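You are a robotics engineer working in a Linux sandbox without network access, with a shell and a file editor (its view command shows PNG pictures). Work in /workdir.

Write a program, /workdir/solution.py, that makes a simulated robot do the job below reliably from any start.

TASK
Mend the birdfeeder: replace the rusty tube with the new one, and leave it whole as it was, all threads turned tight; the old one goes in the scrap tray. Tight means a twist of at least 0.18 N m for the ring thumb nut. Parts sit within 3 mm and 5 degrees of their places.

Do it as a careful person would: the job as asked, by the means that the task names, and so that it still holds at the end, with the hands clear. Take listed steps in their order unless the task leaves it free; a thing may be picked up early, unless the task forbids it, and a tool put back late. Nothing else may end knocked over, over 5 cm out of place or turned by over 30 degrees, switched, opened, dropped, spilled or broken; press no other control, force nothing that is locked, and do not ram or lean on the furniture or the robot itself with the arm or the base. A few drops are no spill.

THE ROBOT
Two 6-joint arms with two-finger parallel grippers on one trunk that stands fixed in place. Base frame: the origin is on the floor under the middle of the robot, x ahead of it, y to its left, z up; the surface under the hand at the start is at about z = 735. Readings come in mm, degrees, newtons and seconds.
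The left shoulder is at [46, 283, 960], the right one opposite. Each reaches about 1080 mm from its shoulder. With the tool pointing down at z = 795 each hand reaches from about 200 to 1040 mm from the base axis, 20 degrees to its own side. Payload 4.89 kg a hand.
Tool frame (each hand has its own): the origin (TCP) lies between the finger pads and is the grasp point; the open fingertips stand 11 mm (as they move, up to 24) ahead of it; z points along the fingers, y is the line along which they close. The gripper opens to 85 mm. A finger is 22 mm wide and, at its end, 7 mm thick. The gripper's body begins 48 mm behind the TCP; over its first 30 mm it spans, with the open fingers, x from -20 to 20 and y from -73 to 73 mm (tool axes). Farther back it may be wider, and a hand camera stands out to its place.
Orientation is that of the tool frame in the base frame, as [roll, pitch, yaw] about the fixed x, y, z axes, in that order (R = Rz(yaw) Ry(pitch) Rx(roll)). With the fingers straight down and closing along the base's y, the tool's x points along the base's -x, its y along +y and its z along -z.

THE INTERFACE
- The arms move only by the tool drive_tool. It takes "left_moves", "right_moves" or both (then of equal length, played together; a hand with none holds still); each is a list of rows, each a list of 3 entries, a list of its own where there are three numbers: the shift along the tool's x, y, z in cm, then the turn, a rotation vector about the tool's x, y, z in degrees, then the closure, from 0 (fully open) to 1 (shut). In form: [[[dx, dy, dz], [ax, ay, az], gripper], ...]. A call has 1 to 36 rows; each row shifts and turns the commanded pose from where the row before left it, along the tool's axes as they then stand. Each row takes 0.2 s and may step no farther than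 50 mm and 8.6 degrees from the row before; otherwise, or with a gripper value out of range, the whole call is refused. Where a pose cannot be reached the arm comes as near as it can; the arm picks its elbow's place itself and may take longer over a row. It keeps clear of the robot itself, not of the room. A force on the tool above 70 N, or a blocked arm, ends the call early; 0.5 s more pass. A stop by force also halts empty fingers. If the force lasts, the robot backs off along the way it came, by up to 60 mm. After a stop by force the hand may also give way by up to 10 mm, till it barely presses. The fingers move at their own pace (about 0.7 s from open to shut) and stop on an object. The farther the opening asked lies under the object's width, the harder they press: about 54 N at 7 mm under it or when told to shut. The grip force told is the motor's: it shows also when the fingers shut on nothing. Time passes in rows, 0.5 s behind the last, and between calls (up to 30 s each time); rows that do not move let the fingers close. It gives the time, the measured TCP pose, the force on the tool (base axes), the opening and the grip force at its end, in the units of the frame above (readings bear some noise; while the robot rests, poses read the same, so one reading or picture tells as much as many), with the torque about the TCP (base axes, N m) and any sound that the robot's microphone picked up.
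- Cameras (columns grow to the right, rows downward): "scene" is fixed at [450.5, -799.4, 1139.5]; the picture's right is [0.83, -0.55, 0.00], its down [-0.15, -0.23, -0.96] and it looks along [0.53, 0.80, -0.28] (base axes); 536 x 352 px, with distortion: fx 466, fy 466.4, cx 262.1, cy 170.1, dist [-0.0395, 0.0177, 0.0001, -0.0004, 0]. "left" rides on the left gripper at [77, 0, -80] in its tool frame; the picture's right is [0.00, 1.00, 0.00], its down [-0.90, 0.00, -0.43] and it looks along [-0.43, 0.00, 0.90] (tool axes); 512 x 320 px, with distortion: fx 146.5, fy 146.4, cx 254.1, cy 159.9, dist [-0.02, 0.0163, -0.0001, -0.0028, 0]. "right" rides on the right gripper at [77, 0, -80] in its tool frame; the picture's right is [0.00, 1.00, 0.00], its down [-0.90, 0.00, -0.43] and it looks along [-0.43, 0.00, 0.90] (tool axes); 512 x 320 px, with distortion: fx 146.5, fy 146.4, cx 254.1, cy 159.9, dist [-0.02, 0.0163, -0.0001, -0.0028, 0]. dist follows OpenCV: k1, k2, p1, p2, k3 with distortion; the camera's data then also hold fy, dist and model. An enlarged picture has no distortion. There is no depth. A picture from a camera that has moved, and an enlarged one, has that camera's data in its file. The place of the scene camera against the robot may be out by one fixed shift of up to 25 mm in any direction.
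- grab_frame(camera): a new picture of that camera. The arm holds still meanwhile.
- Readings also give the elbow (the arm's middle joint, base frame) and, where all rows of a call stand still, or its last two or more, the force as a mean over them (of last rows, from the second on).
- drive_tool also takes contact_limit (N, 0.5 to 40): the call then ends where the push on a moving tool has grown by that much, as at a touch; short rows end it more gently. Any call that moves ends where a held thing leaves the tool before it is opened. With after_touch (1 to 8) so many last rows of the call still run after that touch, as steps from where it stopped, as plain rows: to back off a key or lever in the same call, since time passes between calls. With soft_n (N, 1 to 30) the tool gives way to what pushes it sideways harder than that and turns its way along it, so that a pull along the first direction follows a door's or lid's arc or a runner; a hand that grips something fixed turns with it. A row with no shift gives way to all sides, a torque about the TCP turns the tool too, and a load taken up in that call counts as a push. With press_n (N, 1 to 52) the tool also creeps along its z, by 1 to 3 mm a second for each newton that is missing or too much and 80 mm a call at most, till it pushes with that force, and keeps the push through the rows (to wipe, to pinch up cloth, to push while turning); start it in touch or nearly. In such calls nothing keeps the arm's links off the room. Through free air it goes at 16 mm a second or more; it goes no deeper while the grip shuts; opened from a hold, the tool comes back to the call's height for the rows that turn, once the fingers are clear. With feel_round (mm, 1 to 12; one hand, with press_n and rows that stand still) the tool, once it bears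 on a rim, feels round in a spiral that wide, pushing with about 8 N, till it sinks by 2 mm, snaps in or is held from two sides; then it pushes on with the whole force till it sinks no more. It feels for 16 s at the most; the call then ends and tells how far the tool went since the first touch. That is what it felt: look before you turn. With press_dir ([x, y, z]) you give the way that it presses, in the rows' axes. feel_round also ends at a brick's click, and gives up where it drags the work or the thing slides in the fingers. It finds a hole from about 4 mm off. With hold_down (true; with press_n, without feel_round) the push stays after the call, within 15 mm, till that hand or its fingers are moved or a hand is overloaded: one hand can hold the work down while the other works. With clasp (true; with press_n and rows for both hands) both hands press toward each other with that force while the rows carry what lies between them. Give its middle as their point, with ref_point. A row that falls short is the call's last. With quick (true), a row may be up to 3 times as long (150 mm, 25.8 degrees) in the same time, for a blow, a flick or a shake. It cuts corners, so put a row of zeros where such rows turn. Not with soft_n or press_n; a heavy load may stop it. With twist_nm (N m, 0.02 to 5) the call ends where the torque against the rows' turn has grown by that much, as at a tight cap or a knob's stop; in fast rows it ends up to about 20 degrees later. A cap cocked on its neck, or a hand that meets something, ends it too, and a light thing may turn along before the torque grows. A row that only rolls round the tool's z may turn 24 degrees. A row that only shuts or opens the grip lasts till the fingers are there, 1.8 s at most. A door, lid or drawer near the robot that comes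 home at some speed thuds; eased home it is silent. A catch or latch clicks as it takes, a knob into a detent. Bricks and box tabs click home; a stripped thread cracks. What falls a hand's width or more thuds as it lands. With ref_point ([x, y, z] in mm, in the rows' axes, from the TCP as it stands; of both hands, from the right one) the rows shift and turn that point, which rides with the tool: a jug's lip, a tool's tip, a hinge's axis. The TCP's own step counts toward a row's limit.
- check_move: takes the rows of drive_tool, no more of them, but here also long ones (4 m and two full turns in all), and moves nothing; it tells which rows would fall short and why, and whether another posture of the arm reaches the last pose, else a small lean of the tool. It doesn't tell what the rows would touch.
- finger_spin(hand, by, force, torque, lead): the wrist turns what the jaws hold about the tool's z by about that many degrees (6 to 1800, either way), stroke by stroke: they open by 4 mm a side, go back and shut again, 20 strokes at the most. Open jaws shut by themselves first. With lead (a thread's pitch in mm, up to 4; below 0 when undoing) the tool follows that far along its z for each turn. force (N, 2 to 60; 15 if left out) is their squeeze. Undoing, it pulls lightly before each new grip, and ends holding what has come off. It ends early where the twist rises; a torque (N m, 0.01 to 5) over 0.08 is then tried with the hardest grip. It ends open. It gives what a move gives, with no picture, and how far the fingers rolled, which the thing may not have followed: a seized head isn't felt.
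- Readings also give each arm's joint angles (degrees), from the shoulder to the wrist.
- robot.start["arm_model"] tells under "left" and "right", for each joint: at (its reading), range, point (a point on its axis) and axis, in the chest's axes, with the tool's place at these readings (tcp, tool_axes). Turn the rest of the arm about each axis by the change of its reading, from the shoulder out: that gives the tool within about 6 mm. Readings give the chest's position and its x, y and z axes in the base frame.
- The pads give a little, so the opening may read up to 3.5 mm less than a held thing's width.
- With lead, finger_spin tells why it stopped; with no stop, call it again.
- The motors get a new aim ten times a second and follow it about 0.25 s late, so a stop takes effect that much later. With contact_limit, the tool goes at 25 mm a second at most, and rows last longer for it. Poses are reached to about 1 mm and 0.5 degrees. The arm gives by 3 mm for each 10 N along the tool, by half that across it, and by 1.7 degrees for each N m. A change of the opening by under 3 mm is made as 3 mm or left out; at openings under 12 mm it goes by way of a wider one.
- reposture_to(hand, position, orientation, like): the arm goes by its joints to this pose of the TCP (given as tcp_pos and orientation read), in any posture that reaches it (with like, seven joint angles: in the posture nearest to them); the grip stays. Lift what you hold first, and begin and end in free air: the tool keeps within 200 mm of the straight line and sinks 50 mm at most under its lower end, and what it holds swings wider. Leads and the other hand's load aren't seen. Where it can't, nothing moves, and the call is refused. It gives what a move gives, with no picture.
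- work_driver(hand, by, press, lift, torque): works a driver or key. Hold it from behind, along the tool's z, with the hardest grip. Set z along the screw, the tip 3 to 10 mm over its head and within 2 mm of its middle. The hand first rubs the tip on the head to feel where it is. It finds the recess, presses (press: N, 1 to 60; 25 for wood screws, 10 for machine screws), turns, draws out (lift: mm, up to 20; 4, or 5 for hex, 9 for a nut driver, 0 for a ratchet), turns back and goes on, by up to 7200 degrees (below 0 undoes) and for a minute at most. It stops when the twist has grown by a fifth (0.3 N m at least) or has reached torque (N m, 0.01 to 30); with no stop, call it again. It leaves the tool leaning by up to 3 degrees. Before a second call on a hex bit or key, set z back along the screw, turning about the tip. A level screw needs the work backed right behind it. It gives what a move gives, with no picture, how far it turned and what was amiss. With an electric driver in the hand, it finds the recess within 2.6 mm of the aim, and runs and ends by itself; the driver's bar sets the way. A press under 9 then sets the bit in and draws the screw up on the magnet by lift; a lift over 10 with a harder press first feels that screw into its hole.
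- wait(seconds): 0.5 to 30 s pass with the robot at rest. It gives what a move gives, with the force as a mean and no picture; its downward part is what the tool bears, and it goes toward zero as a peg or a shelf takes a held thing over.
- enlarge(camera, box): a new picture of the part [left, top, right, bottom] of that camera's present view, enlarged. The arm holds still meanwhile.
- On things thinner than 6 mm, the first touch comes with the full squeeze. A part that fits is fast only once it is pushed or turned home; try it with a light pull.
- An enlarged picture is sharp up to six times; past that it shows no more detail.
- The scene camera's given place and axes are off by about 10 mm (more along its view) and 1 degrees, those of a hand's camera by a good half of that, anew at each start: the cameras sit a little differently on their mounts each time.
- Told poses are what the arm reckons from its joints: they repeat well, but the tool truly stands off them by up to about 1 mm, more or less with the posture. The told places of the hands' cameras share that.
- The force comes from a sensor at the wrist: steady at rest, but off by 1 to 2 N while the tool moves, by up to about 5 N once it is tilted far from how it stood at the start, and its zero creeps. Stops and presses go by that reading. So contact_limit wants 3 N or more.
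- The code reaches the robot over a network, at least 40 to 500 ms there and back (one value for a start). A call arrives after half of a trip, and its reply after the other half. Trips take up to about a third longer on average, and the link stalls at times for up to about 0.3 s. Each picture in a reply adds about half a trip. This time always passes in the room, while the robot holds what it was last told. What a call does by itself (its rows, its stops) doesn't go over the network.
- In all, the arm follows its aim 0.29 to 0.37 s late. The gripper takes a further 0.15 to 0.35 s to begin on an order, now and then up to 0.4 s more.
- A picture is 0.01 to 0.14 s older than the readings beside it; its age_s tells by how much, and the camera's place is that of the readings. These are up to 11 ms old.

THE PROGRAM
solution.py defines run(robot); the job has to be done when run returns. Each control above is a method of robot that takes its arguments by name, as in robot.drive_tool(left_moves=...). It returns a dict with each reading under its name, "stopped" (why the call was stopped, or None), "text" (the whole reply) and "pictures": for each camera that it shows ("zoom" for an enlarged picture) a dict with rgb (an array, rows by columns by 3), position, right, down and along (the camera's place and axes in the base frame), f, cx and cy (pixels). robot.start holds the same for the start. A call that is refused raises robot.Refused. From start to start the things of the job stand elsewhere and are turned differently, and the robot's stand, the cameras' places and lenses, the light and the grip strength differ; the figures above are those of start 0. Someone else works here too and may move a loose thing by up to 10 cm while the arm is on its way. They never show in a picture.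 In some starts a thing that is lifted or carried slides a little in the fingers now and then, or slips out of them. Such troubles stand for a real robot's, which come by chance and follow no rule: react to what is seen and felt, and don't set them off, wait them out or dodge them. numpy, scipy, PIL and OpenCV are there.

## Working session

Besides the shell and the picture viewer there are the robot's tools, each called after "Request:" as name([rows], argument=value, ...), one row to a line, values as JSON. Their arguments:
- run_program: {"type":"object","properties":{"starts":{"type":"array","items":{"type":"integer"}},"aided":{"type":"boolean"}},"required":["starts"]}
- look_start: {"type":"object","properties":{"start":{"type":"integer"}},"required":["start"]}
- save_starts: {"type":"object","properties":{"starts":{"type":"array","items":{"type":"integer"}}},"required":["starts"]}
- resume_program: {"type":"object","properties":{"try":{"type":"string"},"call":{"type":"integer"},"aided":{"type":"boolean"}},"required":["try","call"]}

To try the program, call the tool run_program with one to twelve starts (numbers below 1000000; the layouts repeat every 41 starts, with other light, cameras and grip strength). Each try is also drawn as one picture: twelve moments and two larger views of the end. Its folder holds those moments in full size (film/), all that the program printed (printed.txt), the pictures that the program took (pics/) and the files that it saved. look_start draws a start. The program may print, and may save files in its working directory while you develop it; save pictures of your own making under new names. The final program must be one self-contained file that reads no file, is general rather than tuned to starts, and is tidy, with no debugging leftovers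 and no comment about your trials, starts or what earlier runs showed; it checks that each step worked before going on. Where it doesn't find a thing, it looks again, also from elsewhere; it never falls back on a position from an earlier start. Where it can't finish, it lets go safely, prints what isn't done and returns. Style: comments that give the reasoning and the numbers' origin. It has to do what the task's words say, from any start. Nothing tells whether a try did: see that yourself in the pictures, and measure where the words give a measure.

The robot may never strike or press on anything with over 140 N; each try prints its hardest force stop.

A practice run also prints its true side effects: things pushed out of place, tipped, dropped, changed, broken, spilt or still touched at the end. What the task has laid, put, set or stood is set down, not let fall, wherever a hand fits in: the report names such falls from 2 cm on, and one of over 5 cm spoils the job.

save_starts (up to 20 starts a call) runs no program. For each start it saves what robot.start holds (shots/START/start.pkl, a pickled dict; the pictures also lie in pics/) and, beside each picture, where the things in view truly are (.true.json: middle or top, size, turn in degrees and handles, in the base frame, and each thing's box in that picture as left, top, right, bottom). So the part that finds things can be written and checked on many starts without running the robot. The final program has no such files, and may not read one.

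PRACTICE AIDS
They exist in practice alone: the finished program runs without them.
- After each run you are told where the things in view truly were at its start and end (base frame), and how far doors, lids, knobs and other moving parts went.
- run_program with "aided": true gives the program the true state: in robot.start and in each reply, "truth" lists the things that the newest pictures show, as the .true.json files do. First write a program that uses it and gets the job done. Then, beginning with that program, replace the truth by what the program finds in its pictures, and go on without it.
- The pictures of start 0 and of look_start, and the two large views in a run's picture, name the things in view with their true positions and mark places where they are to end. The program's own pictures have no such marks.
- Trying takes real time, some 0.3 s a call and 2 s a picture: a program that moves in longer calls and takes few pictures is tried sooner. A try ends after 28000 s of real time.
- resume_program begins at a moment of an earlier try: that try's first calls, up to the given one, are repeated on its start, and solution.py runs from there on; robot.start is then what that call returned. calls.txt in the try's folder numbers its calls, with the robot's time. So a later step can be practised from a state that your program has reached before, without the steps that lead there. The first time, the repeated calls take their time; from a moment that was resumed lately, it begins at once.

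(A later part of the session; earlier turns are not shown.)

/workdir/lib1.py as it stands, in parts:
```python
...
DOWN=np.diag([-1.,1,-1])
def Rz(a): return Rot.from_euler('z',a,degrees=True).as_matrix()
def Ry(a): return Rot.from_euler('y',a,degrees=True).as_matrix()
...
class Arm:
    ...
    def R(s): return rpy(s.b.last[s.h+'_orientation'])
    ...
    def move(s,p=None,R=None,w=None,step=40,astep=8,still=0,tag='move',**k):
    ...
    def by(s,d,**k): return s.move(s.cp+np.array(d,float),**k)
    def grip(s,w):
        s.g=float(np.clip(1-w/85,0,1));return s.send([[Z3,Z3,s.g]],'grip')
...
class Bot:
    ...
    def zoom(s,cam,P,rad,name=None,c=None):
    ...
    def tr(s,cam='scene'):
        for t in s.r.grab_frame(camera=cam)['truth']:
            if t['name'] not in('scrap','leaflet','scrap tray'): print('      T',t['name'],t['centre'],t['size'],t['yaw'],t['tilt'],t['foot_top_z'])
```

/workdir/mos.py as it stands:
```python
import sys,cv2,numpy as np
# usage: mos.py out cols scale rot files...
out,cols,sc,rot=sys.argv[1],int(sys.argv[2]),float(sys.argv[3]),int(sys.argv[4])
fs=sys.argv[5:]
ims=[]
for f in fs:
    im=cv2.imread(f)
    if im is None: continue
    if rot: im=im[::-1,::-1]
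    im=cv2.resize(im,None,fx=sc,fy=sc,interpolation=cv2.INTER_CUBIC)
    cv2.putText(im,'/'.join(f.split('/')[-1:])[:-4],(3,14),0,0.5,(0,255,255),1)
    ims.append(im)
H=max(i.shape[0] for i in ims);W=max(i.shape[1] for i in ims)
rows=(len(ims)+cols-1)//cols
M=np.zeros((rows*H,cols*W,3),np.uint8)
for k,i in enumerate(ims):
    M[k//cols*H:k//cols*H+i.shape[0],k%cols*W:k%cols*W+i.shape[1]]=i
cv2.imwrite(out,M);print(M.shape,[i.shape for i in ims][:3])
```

View /workdir/v/a.png

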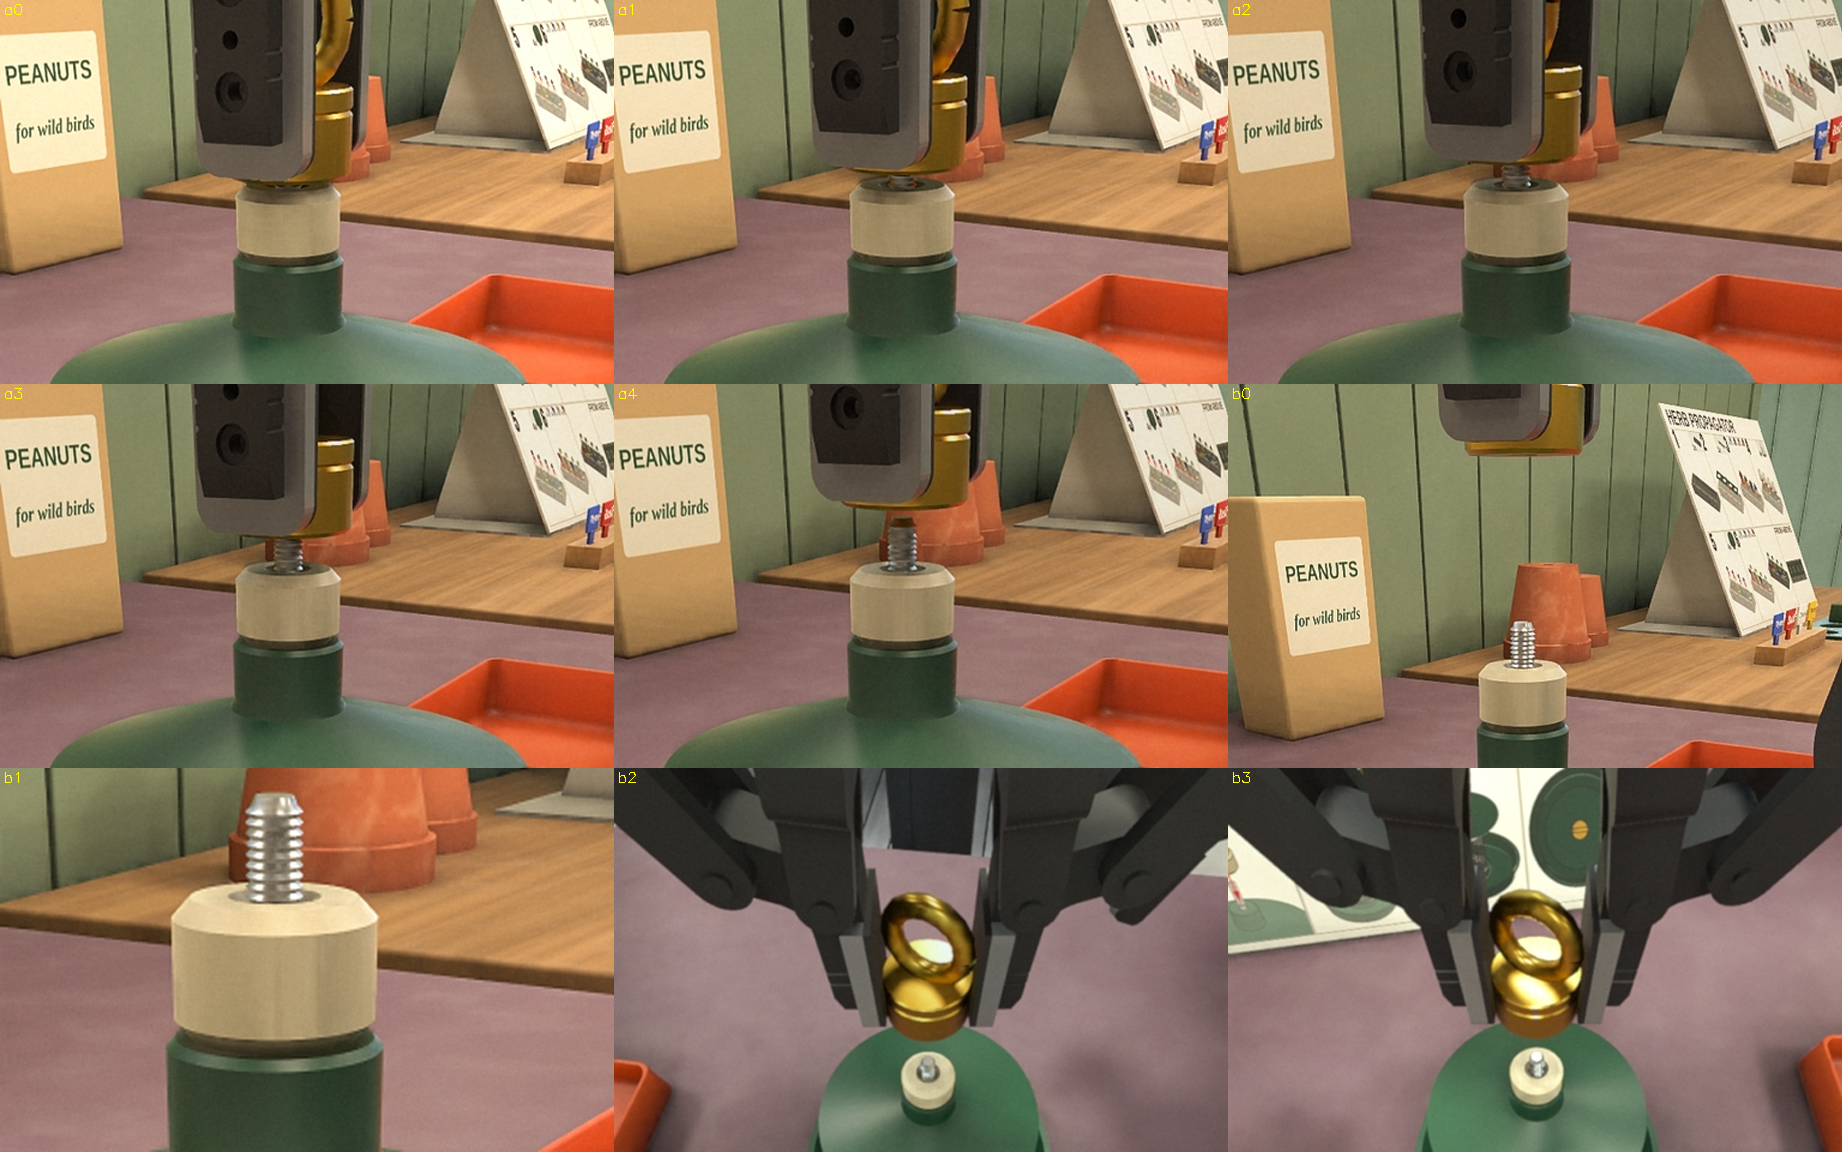

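```bash
cd /workdir; cat lib1.py > solution.py; cat >> solution.py <<'E'
def run(robot):
    b=Bot(robot);L,R=b.L,b.R
    F=np.array([750,100,735.])
    R.move(F+[0,0,210],DOWN)
    def show(n,r,dz):
        R.move(F+[-20,-20,215],DOWN)
        R.move(F+[-20,0,200],Rz(-60)@Ry(60)@Rz(60)@DOWN)
        b.zoom('left',R.p+R.R[:,2]*dz,r,n)
        R.move(F+[-20,-20,215],DOWN)
    def park(xy,z,w,n):
        R.move(F+[*xy,210]);R.move(F+[*xy,z+8]);R.by([0,0,-14],step=2,contact_limit=4,tag='down');R.grip(w);R.by([0,0,70])
        b.zoom('right',F+[*xy,10],70,n);b.tr('right')
    show('c0',25,25)
    park([-150,-120],27,50,'d0')
    R.move(F+[-150,-120,200]);R.move(F+[0,0,200]);b.zoom('right',F+[0,0,130],40,'e0')
    R.move(F+[0,0,150],w=40);R.grip(0);b.zoom('left',F+[0,0,135],30,'e1');R.by([0,0,50],step=10)
    b.zoom('left',F+[0,0,135],30,'e2');b.zoom('right',R.p,50,'e3')
    show('c1',20,25)
    park([-230,-120],26,45,'d1')
    R.move(F+[-150,-120,200]);R.move(F+[0,0,200]);b.zoom('right',F+[0,0,110],60,'f0')
    R.move(F+[0,0,136],w=40);R.grip(0);b.zoom('left',F+[0,0,115],40,'f1');R.by([0,0,75],step=10)
    b.zoom('left',F+[0,0,115],45,'f2');b.zoom('right',R.p,70,'f3')
    show('c2',60,35)
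    park([-200,-240],41,45,'d2')
    R.move(F+[-150,-120,200]);R.move(F+[0,0,200],w=85);b.zoom('right',F+[0,0,95],50,'g0')
    R.move(F+[0,0,106],w=75,contact_limit=8);R.grip(0);b.zoom('left',F+[0,0,90],40,'g1');R.by([0,0,100],step=10)
    b.zoom('left',F+[0,0,85],50,'g2');b.zoom('right',R.p,70,'g3')
    show('c3',35,25)
    park([-150,-360],30,75,'d3')
E
```

```text
(no output)
```

Request:
resume_program(try="007_start3", call=54, aided=true)

```text
start 3: the program ran to its end; ended at 169 s after 92 calls; force stops 0; side effects: none; picture: runs/008_start3/film.png
truly, at the start (base frame, mm): new tube middle [818.0, 398.0, 771.0], turned -45.0 degrees; feeder roof middle [750.0, 100.0, 844.0], turned -90.0 degrees; spacer bead middle [750.0, 100.0, 866.0], turned -90.0 degrees; ring thumb nut middle [750.0, 100.0, 893.0], turned -90.0 degrees; rusty tube middle [750.0, 100.0, 782.0], turned -90.0 degrees; scrap top [775.0, -190.0, 739.0], turned -90.0 degrees; scrap tray middle [775.0, -190.0, 752.0], turned -90.0 degrees
truly, at the end (base frame, mm): new tube middle [818.0, 398.0, 771.0], turned -45.0 degrees; brass collar middle [601.0, -260.0, 744.0], turned -90.0 degrees; feeder roof middle [548.0, -140.0, 750.0], turned -90.0 degrees; spacer bead middle [520.0, -20.0, 742.0], turned -90.0 degrees; ring thumb nut middle [599.0, -19.0, 755.0], turned -117.0 degrees; rusty tube middle [750.0, 101.0, 782.0], turned -90.0 degrees; scrap top [775.0, -190.0, 739.0], turned -90.0 degrees; birdfeeder dish middle [750.0, 100.0, 809.0], turned -90.0 degrees; scrap tray middle [775.0, -190.0, 752.0], turned -90.0 degrees; leaflet middle [1068.0, 224.0, 868.0], turned -80.0 degrees
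0.3  0.2] M [ 0.06 -0.04  0.  ] w 45.2 gf 0.1 j7 25.1 
 142.2 r move     p [749.9 101.2 934.8] e [-0.1  1.2 -0.2] o [-179.8, -0.2, 179.9] F [-0.3  0.   0.4] M [ 0.   -0.06  0.01] w 85.3 gf 0.1 j7 28.3 
 147.0 r move     p [750.2 100.8 841.3] e [0.2 0.8 0.3] o [180.0, -0.5, 179.9] F [-0.1 -0.4  1.1] M [ 0.07 -0.01  0.  ] w 75.1 gf 0.0 j7 28.2 
 149.2 r grip     p [750.2 100.9 841.5] e [0.2 0.9 0.5] o [179.9, -0.5, 179.9] F [-0.15 -0.2   1.06] M [ 0.1  -0.03  0.01] w 54.7 gf 40.8 j7 28.1 
 152.3 r move     p [750.2 100.6 941. ] e [ 0.2  0.6 -0. ] o [179.9, -0.5, 179.9] F [ 0.2 -0.3 -0.6] M [0.05 0.03 0.  ] w 54.7 gf 41.0 j7 28.1 
 153.9 r move     p [729.4  80.3 950. ] e [-0.6  0.3  0. ] o [-179.9, 0.2, 179.9] F [-0.5 -0.2 -0.4] M [ 0.04 -0.05  0.02] w 54.7 gf 41.1 j7 27.7 
 156.3 r move     p [730.3 100.8 935.5] e [0.3 0.8 0.5] o [123.8, -25.4, -166.1] F [ 3.4 -2.6  0.7] M [0.01 0.17 0.25] w 54.7 gf 41.6 j7 1.1 
 159.0 r move     p [729.8  80.3 950.1] e [-0.2  0.3  0.1] o [180.0, 0.1, -180.0] F [-0.2  0.2 -0.7] M [-0.01 -0.02 -0.01] w 54.7 gf 41.3 j7 27.6 
 161.9 r move     p [ 600.3 -260.1  945. ] e [ 0.3 -0.1  0. ] o [-179.9, 0.2, -180.0] F [-1.   0.2 -0.6] M [-0.01 -0.13  0.  ] w 54.7 gf 41.4 j7 2.7 
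 163.6 r move     p [ 601.1 -259.7  773. ] e [ 1.1  0.3 -0. ] o [-179.9, 0.3, -179.9] F [-0.1 -0.3 -0.3] M [ 0.05 -0.02  0.01] w 54.7 gf 41.1 j7 2.7 
 165.5 r down     p [ 601.  -260.2  765.4] e [0. 0. 0.] o [-179.9, 0.2, -179.9] F [-0.4 -0.1  1.3] M [ 0.05 -0.08  0.02] w 54.7 gf 41.7 j7 2.7 stopped in row 6 (right hand): the force on the tool changed by as much as was asked; the 
 167.1 r grip     p [ 601.  -260.2  765.4] e [0. 0. 0.] o [-179.9, 0.2, -179.9] F [-0.4   0.05  0.99] M [ 0.03 -0.07  0.02] w 75.1 gf 0.1 j7 2.7 
 168.3 r move     p [ 600.7 -260.1  835.2] e [-0.3  0.1 -0.2] o [-179.9, 0.3, 180.0] F [-0.4  0.6  0.7] M [-0.07 -0.05  0.  ] w 75.1 gf 0.1 j7 2.7 
      T new tube [818.0, 398.0, 771.0] [54.0, 54.0, 72.0] -45.0 0 [735.0, 807.0]
      T brass collar [601.0, -260.0, 744.0] [55.0, 55.0, 19.0] -90.0 0 [735.0, 754.0]
      T feeder roof [548.0, -140.0, 750.0] [110.0, 110.0, 29.0] -90.0 0 [735.0, 764.0]
      T spacer bead [520.0, -20.0, 742.0] [21.0, 22.0, 14.0] -90.0 0 [735.0, 749.0]
      T ring thumb nut [599.0, -19.0, 755.0] [29.0, 26.0, 40.0] -117.0 0 [735.0, 775.0]
      T rusty tube [750.0, 101.0, 782.0] [54.0, 54.0, 72.0] -90.0 0 [746.0, 818.0]
      T birdfeeder dish [750.0, 100.0, 809.0] [158.0, 162.0, 148.0] -90.0 0 [735.0, 882.0]
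```

```bash
cd /workdir; R=$(ls -d runs/* | tail -1); grep -E "down|grip|T (ring|spacer|feeder|brass)" $R/printed.txt | cut -c1-190; python3 mos.py v/a.png 4 0.95 1 $R/c?.png $R/d?.png $R/e?.png $R/f?.png $R/g?.png
```

```text
  86.4 r down     p [598.9 -19.3 761.4] e [0. 0. 0.] o [-179.9, -0.2, 180.0] F [-0.9  0.   1.3] M [ 0.01 -0.11  0.  ] w 25.5 gf 41.3 j7 25.1 stopped in row 7 (right hand): the force on the t
  87.8 r grip     p [598.9 -19.3 761.3] e [ 0.   0.  -0.1] o [-179.9, -0.2, 180.0] F [-0.54  0.17  0.71] M [ 0.02 -0.06 -0.01] w 50.0 gf 0.0 j7 25.1 
      T feeder roof [750.0, 100.0, 844.0] [110.0, 110.0, 29.0] -90.0 0 [830.0, 859.0]
      T spacer bead [750.0, 100.0, 866.0] [21.0, 22.0, 14.0] -90.0 0 [859.0, 873.0]
      T ring thumb nut [599.0, -19.0, 755.0] [29.0, 26.0, 40.0] -117.0 0 [735.0, 775.0]
  95.4 r grip     p [749.9  99.1 884.9] e [-0.1 -0.9 -0.1] o [-180.0, -0.2, 180.0] F [-0.55  1.    0.72] M [ 0.06 -0.07  0.  ] w 20.7 gf 41.6 j7 28.0 
 109.9 r down     p [520.2 -19.8 760.8] e [0. 0. 0.] o [179.9, 0.4, 179.8] F [-0.2 -0.1  1.4] M [ 0.04 -0.02  0.01] w 20.7 gf 41.7 j7 28.6 stopped in row 7 (right hand): the force on the too
 111.5 r grip     p [520.2 -19.9 760.8] e [ 0.  -0.1  0. ] o [179.9, 0.3, 179.8] F [-0.3 -0.2  0.7] M [ 0.04 -0.06  0.  ] w 44.9 gf 0.1 j7 28.6 
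      T brass collar [750.0, 100.0, 820.0] [55.0, 55.0, 19.0] -90.0 0 [811.0, 830.0]
      T feeder roof [750.0, 100.0, 844.0] [110.0, 110.0, 29.0] -90.0 0 [830.0, 859.0]
      T spacer bead [520.0, -20.0, 742.0] [21.0, 22.0, 14.0] -90.0 0 [735.0, 749.0]
      T ring thumb nut [599.0, -19.0, 755.0] [29.0, 26.0, 40.0] -117.0 0 [735.0, 775.0]
 120.3 r grip     p [750.4  99.7 869.8] e [ 0.4 -0.3 -1.2] o [179.9, 0.3, 179.8] F [-0.4  -0.09  1.05] M [ 0.03 -0.05 -0.01] w 22.8 gf 41.9 j7 28.3 
 135.8 r down     p [ 549.5 -140.1  777.2] e [0. 0. 0.] o [179.9, -0.5, 179.9] F [ 0.  -0.1  1.1] M [-0.04  0.05  0.03] w 22.8 gf 41.8 j7 16.1 stopped in row 6 (right hand): the force on the
 137.2 r grip     p [ 550.4 -140.1  776.9] e [ 0.9  0.  -0.3] o [179.9, -0.5, 179.9] F [-0.16  0.1   1.14] M [ 0.01 -0.02  0.02] w 45.2 gf 0.0 j7 16.0 
      T brass collar [750.0, 100.0, 820.0] [55.0, 55.0, 19.0] -90.0 0 [811.0, 830.0]
      T feeder roof [548.0, -140.0, 750.0] [110.0, 110.0, 29.0] -90.0 0 [735.0, 764.0]
      T spacer bead [520.0, -20.0, 742.0] [21.0, 22.0, 14.0] -90.0 0 [735.0, 749.0]
      T ring thumb nut [599.0, -19.0, 755.0] [29.0, 26.0, 40.0] -117.0 0 [735.0, 775.0]
 149.2 r grip     p [750.2 100.9 841.5] e [0.2 0.9 0.5] o [179.9, -0.5, 179.9] F [-0.15 -0.2   1.06] M [ 0.1  -0.03  0.01] w 54.7 gf 40.8 j7 28.1 
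 165.5 r down     p [ 601.  -260.2  765.4] e [0. 0. 0.] o [-179.9, 0.2, -179.9] F [-0.4 -0.1  1.3] M [ 0.05 -0.08  0.02] w 54.7 gf 41.7 j7 2.7 stopped in row 6 (right hand): the force on the
 167.1 r grip     p [ 601.  -260.2  765.4] e [0. 0. 0.] o [-179.9, 0.2, -179.9] F [-0.4   0.05  0.99] M [ 0.03 -0.07  0.02] w 75.1 gf 0.1 j7 2.7 
      T brass collar [601.0, -260.0, 744.0] [55.0, 55.0, 19.0] -90.0 0 [735.0, 754.0]
      T feeder roof [548.0, -140.0, 750.0] [110.0, 110.0, 29.0] -90.0 0 [735.0, 764.0]
      T spacer bead [520.0, -20.0, 742.0] [21.0, 22.0, 14.0] -90.0 0 [735.0, 749.0]
      T ring thumb nut [599.0, -19.0, 755.0] [29.0, 26.0, 40.0] -117.0 0 [735.0, 775.0]
(1520, 1944, 3) [(304, 486, 3), (304, 486, 3), (304, 486, 3)]
```

View /workdir/v/a.png

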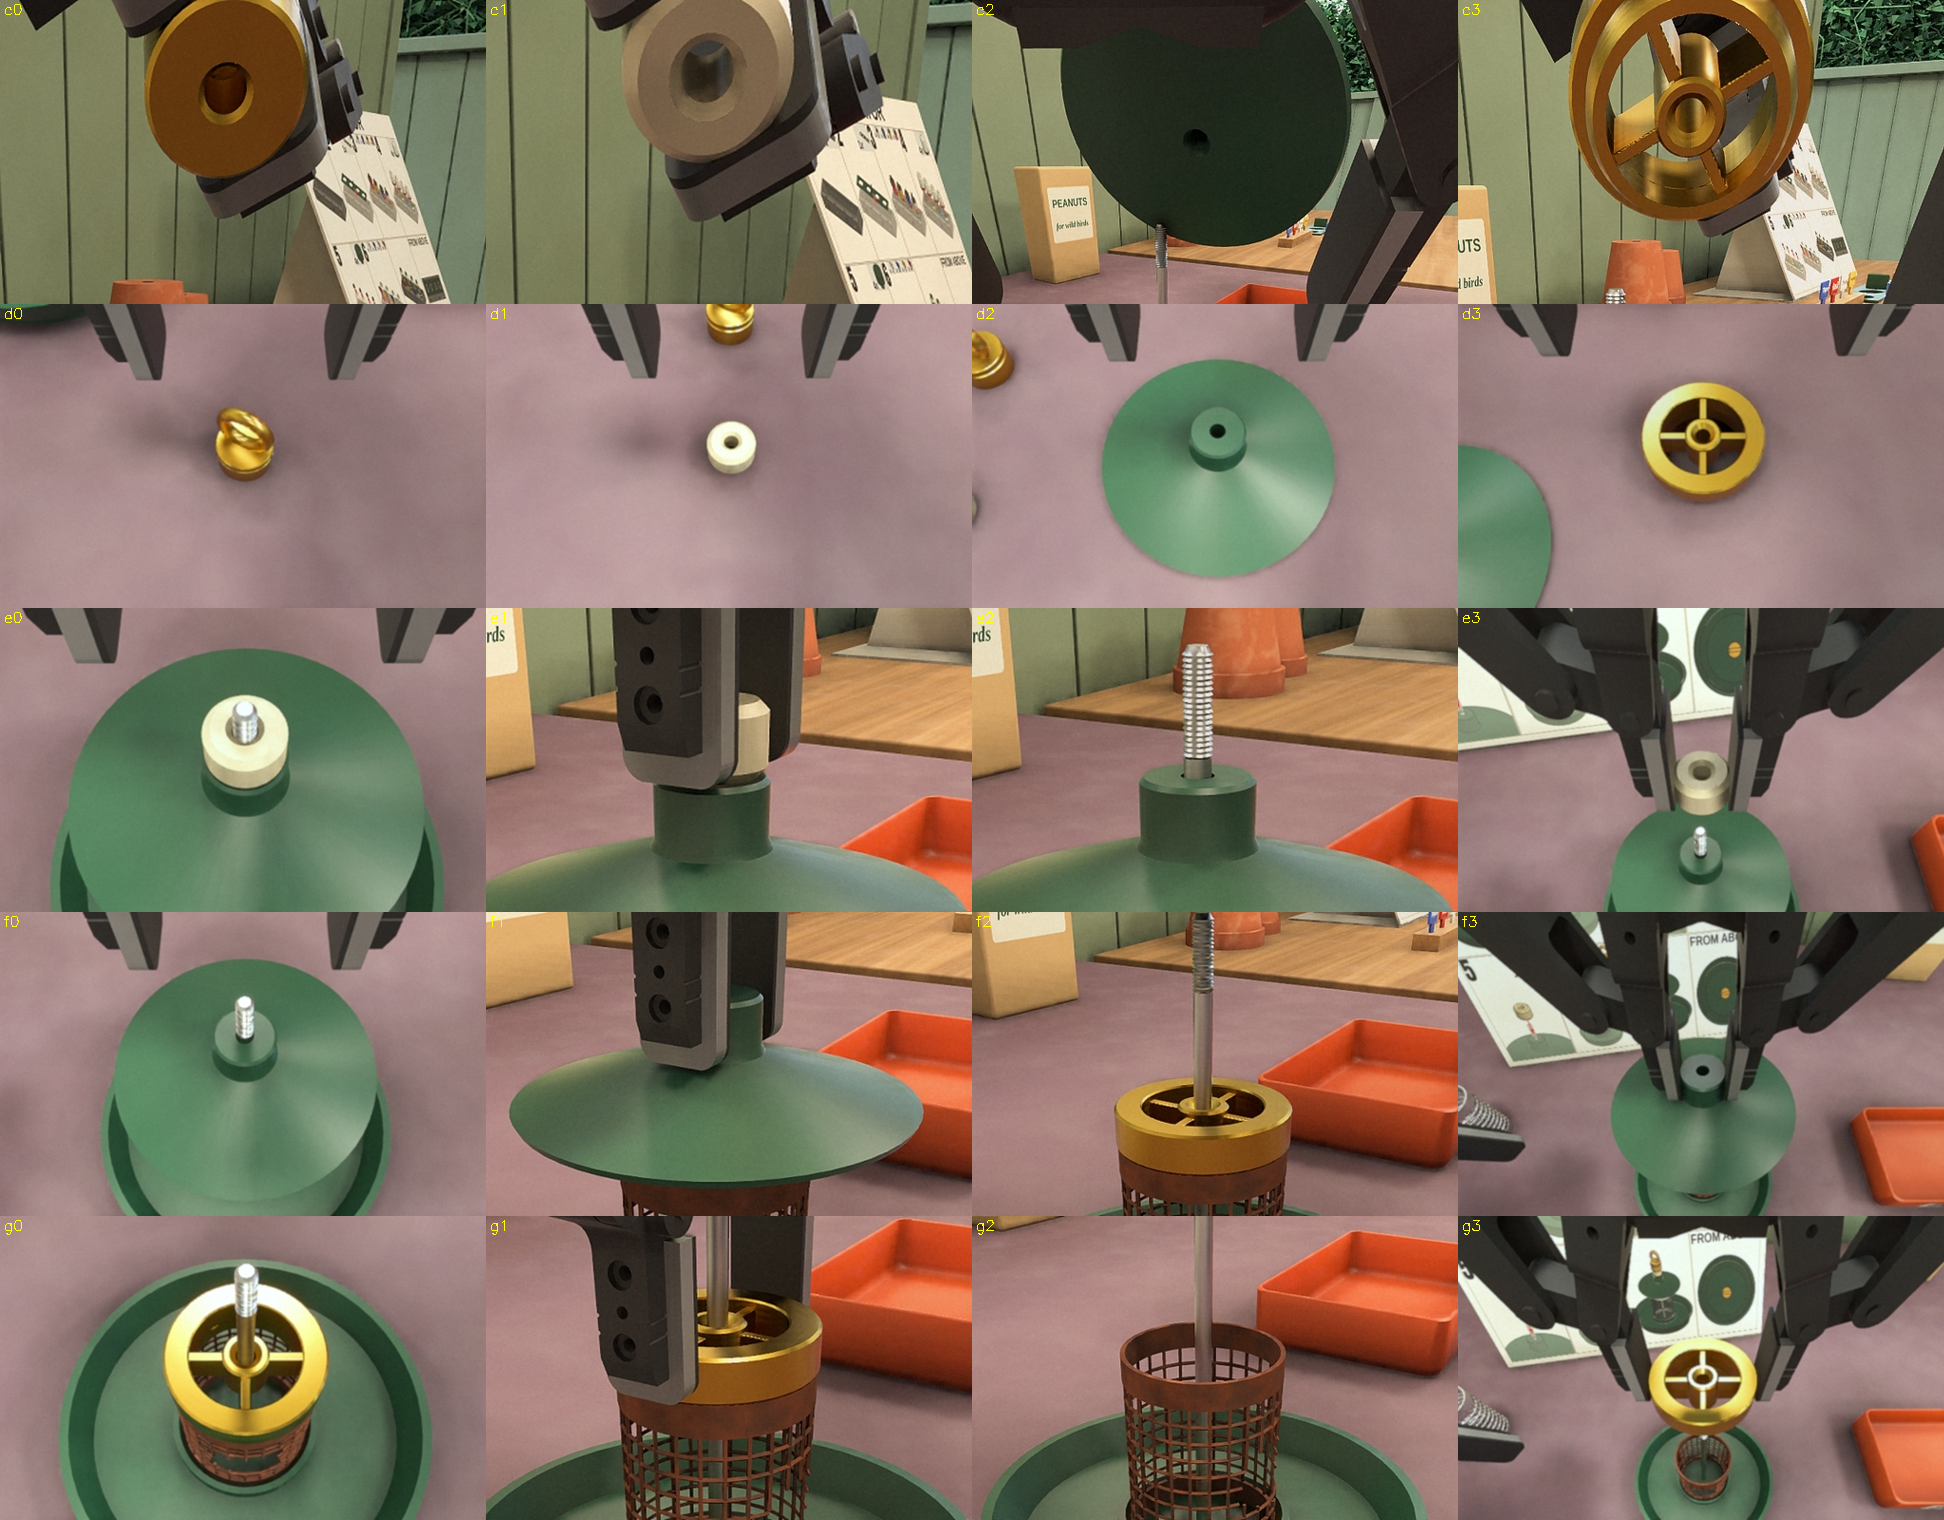

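```bash
cd /workdir; tail -3 runs/008_start3/calls.txt; cat lib1.py > solution.py; cat >> solution.py <<'E'
def run(robot):
    b=Bot(robot);L,R=b.L,b.R
    F=np.array([750,100,735.])
    L.move(F+[-110,170,250],Rz(-60)@Ry(-30)@DOWN)
    R.move(F+[-150,-200,230],DOWN,w=85)
    T=Rz(20)@Ry(-40)@DOWN
    ax=T[:,2];hz=np.array([ax[0],ax[1],0]);hz/=np.linalg.norm(hz)
    G=F+[0,0,68]
    R.move(G-ax*80,T);b.zoom('right',F+[0,0,50],70,'a0')
    R.move(G-ax*8,contact_limit=6,step=5);b.zoom('right',F+[0,0,50],70,'a1')
    R.grip(0);b.zoom('left',F+[0,0,80],70,'a2');b.zoom('right',F+[0,0,50],70,'a3')
    R.by([0,0,150],step=15);b.zoom('right',R.p,70,'a4');b.tr('left')
    S=np.array([775,-190,739.])
    R.move(S+[0,0,200]-ax*8);R.move(S+[0,0,57+8]-ax*8);R.by([0,0,-14],step=2,contact_limit=4,tag='down');b.zoom('scene',S,120,'a5');R.grip(85);R.move(R.cp-ax*60);b.tr()
    R.move(F+[-200,-250,250],DOWN)
    N=np.array([818,398,735.])
    T=Rz(-10)@Ry(-40)@DOWN;ax=T[:,2]
    G=N+[0,0,57]
    L.move(G-ax*140,T);b.zoom('left',N+[0,0,36],70,'b0')
    L.move(G-ax*60);L.move(G-ax*8,contact_limit=6,step=5);b.zoom('left',N+[0,0,36],70,'b1')
    L.grip(0);L.by([0,0,175],step=20);b.zoom('left',L.p,70,'b2')
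    L.move(F+[0,0,57+165]-ax*8);b.zoom('left',L.p,70,'b3')
    L.move(F+[0,0,57+25]-ax*8,step=15);b.zoom('left',F+[0,0,40],60,'b4');b.tr()
    L.by([0,0,-18],step=2,contact_limit=4,tag='down');b.zoom('left',F+[0,0,40],60,'b5');b.tr()
    L.grip(85);L.move(L.cp-ax*70);b.zoom('left',F+[0,0,40],60,'b6');b.tr()
    L.move(F+[-110,170,250],Rz(-60)@Ry(-30)@DOWN)
    L.move(F+[-60,110,150],Rz(-60)@Ry(-30)@DOWN)
    for n,xy,z,w,seat in(('c',[601,-260],765.4,75,75.5),('d',[548,-140],776.9,45,94.5),('e',[520,-20],760.8,45,124),('f',[599,-19],761.3,45,146)):
        R.move([*xy,940],DOWN,w=w);R.move([*xy,z]);R.grip(0);R.move([*xy,z+170]);R.move([F[0],F[1],z+170]);R.move([F[0],F[1],z+153]);
        R.move([F[0],F[1],z+seat-4],step=5,contact_limit=5,tag='down');b.zoom('left',F+[0,0,seat+10],50,n+'0')
        if n=='f': break
        R.grip(w);R.move([F[0],F[1],940]);b.tr('left')
    b.tr('left')
E
```

```text
144 168.4 s grab_frame
145 168.6 s enlarge
146 168.7 s grab_frame
```

Request:
resume_program(try="008_start3", call=146, aided=true)

```text
start 3: the program ran to its end; ended at 288 s after 101 calls; force stops 0; side effects: nf nut is still touched; picture: runs/009_start3/film.png
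truly, at the start (base frame, mm): new tube middle [818.0, 398.0, 771.0], turned -45.0 degrees; feeder roof middle [750.0, 100.0, 844.0], turned -90.0 degrees; spacer bead middle [750.0, 100.0, 866.0], turned -90.0 degrees; ring thumb nut middle [750.0, 100.0, 893.0], turned -90.0 degrees; rusty tube middle [750.0, 100.0, 782.0], turned -90.0 degrees; scrap top [775.0, -190.0, 739.0], turned -90.0 degrees; scrap tray middle [775.0, -190.0, 752.0], turned -90.0 degrees
truly, at the end (base frame, mm): new tube middle [750.0, 100.0, 782.0], turned -45.0 degrees; feeder roof middle [751.0, 100.0, 844.0], turned -90.0 degrees; spacer bead middle [750.0, 100.0, 866.0], turned -90.0 degrees; ring thumb nut middle [750.0, 100.0, 901.0], turned -118.0 degrees; rusty tube middle [776.0, -190.0, 775.0], turned -90.0 degrees; scrap top [775.0, -190.0, 739.0], turned -90.0 degrees; birdfeeder dish middle [750.0, 100.0, 809.0], turned -90.0 degrees; scrap tray middle [775.0, -190.0, 752.0], turned -90.0 degrees; leaflet middle [1068.0, 224.0, 868.0], turned -80.0 degrees
.05 -0.12  0.01] w 44.9 gf 0.0 j7 28.4 
 276.3 r move     p [749.8  99.8 940. ] e [-0.2 -0.2  0. ] o [-179.9, -0.3, 179.7] F [-0.3 -0.1  0.4] M [ 0.03 -0.03  0.  ] w 44.9 gf 0.1 j7 28.4 
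      T new tube [750.0, 100.0, 782.0] [54.0, 54.0, 72.0] -45.0 0 [746.0, 818.0]
      T brass collar [750.0, 100.0, 820.0] [55.0, 55.0, 19.0] -90.0 0 [811.0, 830.0]
      T feeder roof [751.0, 100.0, 844.0] [110.0, 110.0, 29.0] -90.0 0 [830.0, 859.0]
      T spacer bead [751.0, 100.0, 866.0] [21.0, 22.0, 14.0] -90.0 0 [859.0, 873.0]
      T ring thumb nut [599.0, -19.0, 755.0] [29.0, 26.0, 40.0] -117.0 0 [735.0, 775.0]
      T rusty tube [776.0, -190.0, 775.0] [54.0, 54.0, 72.0] -90.0 0 [739.0, 811.0]
      T birdfeeder dish [750.0, 100.0, 809.0] [158.0, 162.0, 148.0] -90.0 0 [735.0, 882.0]
 278.2 r move     p [599.  -19.1 939.8] e [-0.  -0.1 -0.2] o [-179.9, 0.3, -179.8] F [ 0.2 -0.3  0.7] M [0.05 0.04 0.01] w 44.9 gf 0.1 j7 25.0 
 280.0 r move     p [599.8 -19.2 760.7] e [ 0.8 -0.2 -0.6] o [-179.8, 0.1, -179.8] F [-0.6  0.   0.8] M [ 0.02 -0.09  0.02] w 44.9 gf 0.0 j7 24.9 
 281.3 r grip     p [599.8 -19.2 761. ] e [ 0.8 -0.2 -0.3] o [-179.8, 0.2, -179.8] F [-0.58 -0.12  0.7 ] M [-0.02 -0.07  0.02] w 25.5 gf 42.1 j7 24.9 
 283.1 r move     p [599.2 -19.6 931.1] e [ 0.2 -0.6 -0.2] o [-179.8, 0.2, -179.8] F [-0.4 -0.1 -0.5] M [ 0.02 -0.05 -0.01] w 25.5 gf 42.1 j7 25.0 
 284.8 r move     p [750.2 100.3 931.7] e [0.2 0.3 0.4] o [-179.8, 0.1, -179.8] F [-0.3 -0.3 -0.2] M [ 0.05 -0.04  0.02] w 25.5 gf 41.9 j7 27.9 
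 285.8 r move     p [750.  100.2 914.1] e [ 0.   0.2 -0.2] o [-179.8, 0.2, -179.8] F [-0.5  0.2  0.1] M [-0.02 -0.07  0.01] w 25.5 gf 42.1 j7 27.9 
 287.3 r down     p [751.  100.2 906.9] e [0. 0. 0.] o [-179.8, 0.3, -179.8] F [-0.1 -0.5  0.8] M [ 0.08 -0.03  0.01] w 25.5 gf 41.9 j7 27.9 stopped in row 3 (right hand): the force on the tool changed by as much as was asked; the 
      T new tube [750.0, 100.0, 782.0] [54.0, 54.0, 72.0] -45.0 0 [746.0, 818.0]
      T brass collar [750.0, 100.0, 820.0] [55.0, 55.0, 19.0] -90.0 0 [811.0, 830.0]
      T feeder roof [751.0, 100.0, 844.0] [110.0, 110.0, 29.0] -90.0 0 [830.0, 859.0]
      T spacer bead [750.0, 100.0, 866.0] [21.0, 22.0, 14.0] -90.0 0 [859.0, 873.0]
      T ring thumb nut [750.0, 100.0, 901.0] [29.0, 26.0, 40.0] -118.0 0 [881.0, 921.0]
      T rusty tube [776.0, -190.0, 775.0] [54.0, 54.0, 72.0] -90.0 0 [739.0, 811.0]
      T birdfeeder dish [750.0, 100.0, 809.0] [158.0, 162.0, 148.0] -90.0 0 [735.0, 882.0]
```

```bash
cd /workdir; R=$(ls -d runs/* | tail -1); grep -E "down|grip|T (rusty|new)|stopped" $R/printed.txt | cut -c1-190; python3 mos.py v/a.png 4 0.95 1 $R/[a-g]?.png
```

```text
 181.1 r grip     p [744.7  97.9 810.1] e [-0.5 -0.3  1. ] o [-179.9, 40.2, -159.9] F [-0.83  2.04  2.74] M [-0.3   0.12 -0.15] w 54.1 gf 41.2 j7 7.6 
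      T new tube [818.0, 398.0, 771.0] [54.0, 54.0, 72.0] -45.0 0 [735.0, 807.0]
      T rusty tube [751.0, 100.0, 932.0] [54.0, 54.0, 72.0] -90.0 0 [896.0, 968.0]
 190.8 r down     p [ 770.2 -191.6  803.1] e [0. 0. 0.] o [-179.9, 40.2, -159.9] F [-1.   1.8  3.9] M [-0.29  0.11 -0.16] w 54.1 gf 41.5 j7 -12.3 stopped in row 6 (right hand): the force on 
 192.5 r grip     p [ 770.2 -191.6  803.1] e [0. 0. 0.] o [-179.9, 40.2, -159.9] F [-0.73  1.82  3.18] M [-0.31  0.2  -0.13] w 85.3 gf 0.0 j7 -12.3 
      T new tube [818.0, 398.0, 771.0] [54.0, 54.0, 72.0] -45.0 0 [735.0, 807.0]
      T rusty tube [776.0, -190.0, 775.0] [54.0, 54.0, 72.0] -90.0 0 [739.0, 811.0]
 205.2 l grip     p [812.6 399.5 798.4] e [-0.3  0.6  0.3] o [179.9, 40.0, 169.7] F [-0.69  0.1   0.99] M [ 0.03 -0.01  0.05] w 52.7 gf 41.5 j7 -18.7 
      T new tube [750.0, 100.0, 795.0] [54.0, 54.0, 72.0] -45.0 0 [759.0, 831.0]
      T rusty tube [776.0, -190.0, 775.0] [54.0, 54.0, 72.0] -90.0 0 [739.0, 811.0]
 216.5 l down     p [743.7 101.1 809.5] e [0. 0. 0.] o [179.9, 40.0, 169.7] F [-0.2 -0.8  1.9] M [0.08 0.07 0.08] w 52.7 gf 41.0 j7 4.4 stopped in row 9 (left hand): the force on the tool ch
      T new tube [750.0, 100.0, 782.0] [54.0, 54.0, 72.0] -45.0 0 [746.0, 818.0]
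      T rusty tube [776.0, -190.0, 775.0] [54.0, 54.0, 72.0] -90.0 0 [739.0, 811.0]
 218.3 l grip     p [743.7 101.1 809.5] e [0. 0. 0.] o [179.9, 40.0, 169.7] F [-0.48 -0.33  1.49] M [0.03 0.05 0.03] w 84.7 gf 0.0 j7 4.4 
      T new tube [750.0, 100.0, 782.0] [54.0, 54.0, 72.0] -45.0 0 [746.0, 818.0]
      T rusty tube [776.0, -190.0, 775.0] [54.0, 54.0, 72.0] -90.0 0 [739.0, 811.0]
 229.2 r grip     p [ 600.7 -260.3  766.5] e [-0.3 -0.3  1.1] o [180.0, -0.1, -179.8] F [-0.34 -0.5   0.82] M [ 0.07 -0.07  0.  ] w 54.7 gf 42.0 j7 2.5 
 239.1 r down     p [748.8 100.4 842.3] e [0. 0. 0.] o [179.9, 0.0, -179.8] F [ 0.1 -0.8  0. ] M [ 0.13 -0.04  0.  ] w 54.7 gf 41.9 j7 27.9 stopped in row 17 (right hand): the force on the t
 240.8 r grip     p [748.8 100.4 842.3] e [0. 0. 0.] o [180.0, -0.1, -179.8] F [-0.35 -0.61  0.23] M [ 0.08 -0.02  0.  ] w 75.1 gf 0.0 j7 27.9 
      T new tube [750.0, 100.0, 782.0] [54.0, 54.0, 72.0] -45.0 0 [746.0, 818.0]
      T rusty tube [776.0, -190.0, 775.0] [54.0, 54.0, 72.0] -90.0 0 [739.0, 811.0]
 248.2 r grip     p [ 547.7 -140.3  777.2] e [-0.3 -0.3  0.3] o [179.9, -0.1, -179.8] F [-0.4  -0.02  0.85] M [-0.19 -0.08  0.05] w 22.8 gf 42.0 j7 15.8 
 256.7 r down     p [750.1 100.2 872.5] e [0. 0. 0.] o [179.9, 0.0, -179.8] F [-0.5 -0.2  1.3] M [ 0.06 -0.06  0.01] w 22.8 gf 41.6 j7 27.9 stopped in row 13 (right hand): the force on the t
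 258.4 r grip     p [750.1 100.1 872.4] e [ 0.  -0.1 -0.1] o [179.9, 0.0, -179.8] F [-0.23 -0.33  0.55] M [ 0.07 -0.06  0.01] w 45.2 gf 0.1 j7 27.9 
      T new tube [750.0, 100.0, 782.0] [54.0, 54.0, 72.0] -45.0 0 [746.0, 818.0]
      T rusty tube [776.0, -190.0, 775.0] [54.0, 54.0, 72.0] -90.0 0 [739.0, 811.0]
 266.0 r grip     p [519.7 -19.3 761.9] e [-0.3  0.7  1.1] o [-179.9, -0.3, 179.7] F [-0.63  0.22  0.61] M [-0.09 -0.1   0.01] w 20.7 gf 41.8 j7 28.7 
 273.2 r down     p [749.9  99.8 885.9] e [0. 0. 0.] o [-179.9, -0.3, 179.7] F [-0.7  0.   1.3] M [ 0.04 -0.09  0.01] w 20.7 gf 41.8 j7 28.4 stopped in row 7 (right hand): the force on the t
 275.1 r grip     p [749.9  99.8 885.8] e [ 0.   0.  -0.1] o [-179.9, -0.3, 179.7] F [-0.5  -0.34  0.6 ] M [ 0.05 -0.12  0.01] w 44.9 gf 0.0 j7 28.4 
      T new tube [750.0, 100.0, 782.0] [54.0, 54.0, 72.0] -45.0 0 [746.0, 818.0]
      T rusty tube [776.0, -190.0, 775.0] [54.0, 54.0, 72.0] -90.0 0 [739.0, 811.0]
 281.3 r grip     p [599.8 -19.2 761. ] e [ 0.8 -0.2 -0.3] o [-179.8, 0.2, -179.8] F [-0.58 -0.12  0.7 ] M [-0.02 -0.07  0.02] w 25.5 gf 42.1 j7 24.9 
 287.3 r down     p [751.  100.2 906.9] e [0. 0. 0.] o [-179.8, 0.3, -179.8] F [-0.1 -0.5  0.8] M [ 0.08 -0.03  0.01] w 25.5 gf 41.9 j7 27.9 stopped in row 3 (right hand): the force on the t
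      T new tube [750.0, 100.0, 782.0] [54.0, 54.0, 72.0] -45.0 0 [746.0, 818.0]
      T rusty tube [776.0, -190.0, 775.0] [54.0, 54.0, 72.0] -90.0 0 [739.0, 811.0]
(1665, 2036, 3) [(304, 486, 3), (304, 486, 3), (304, 486, 3)]
```

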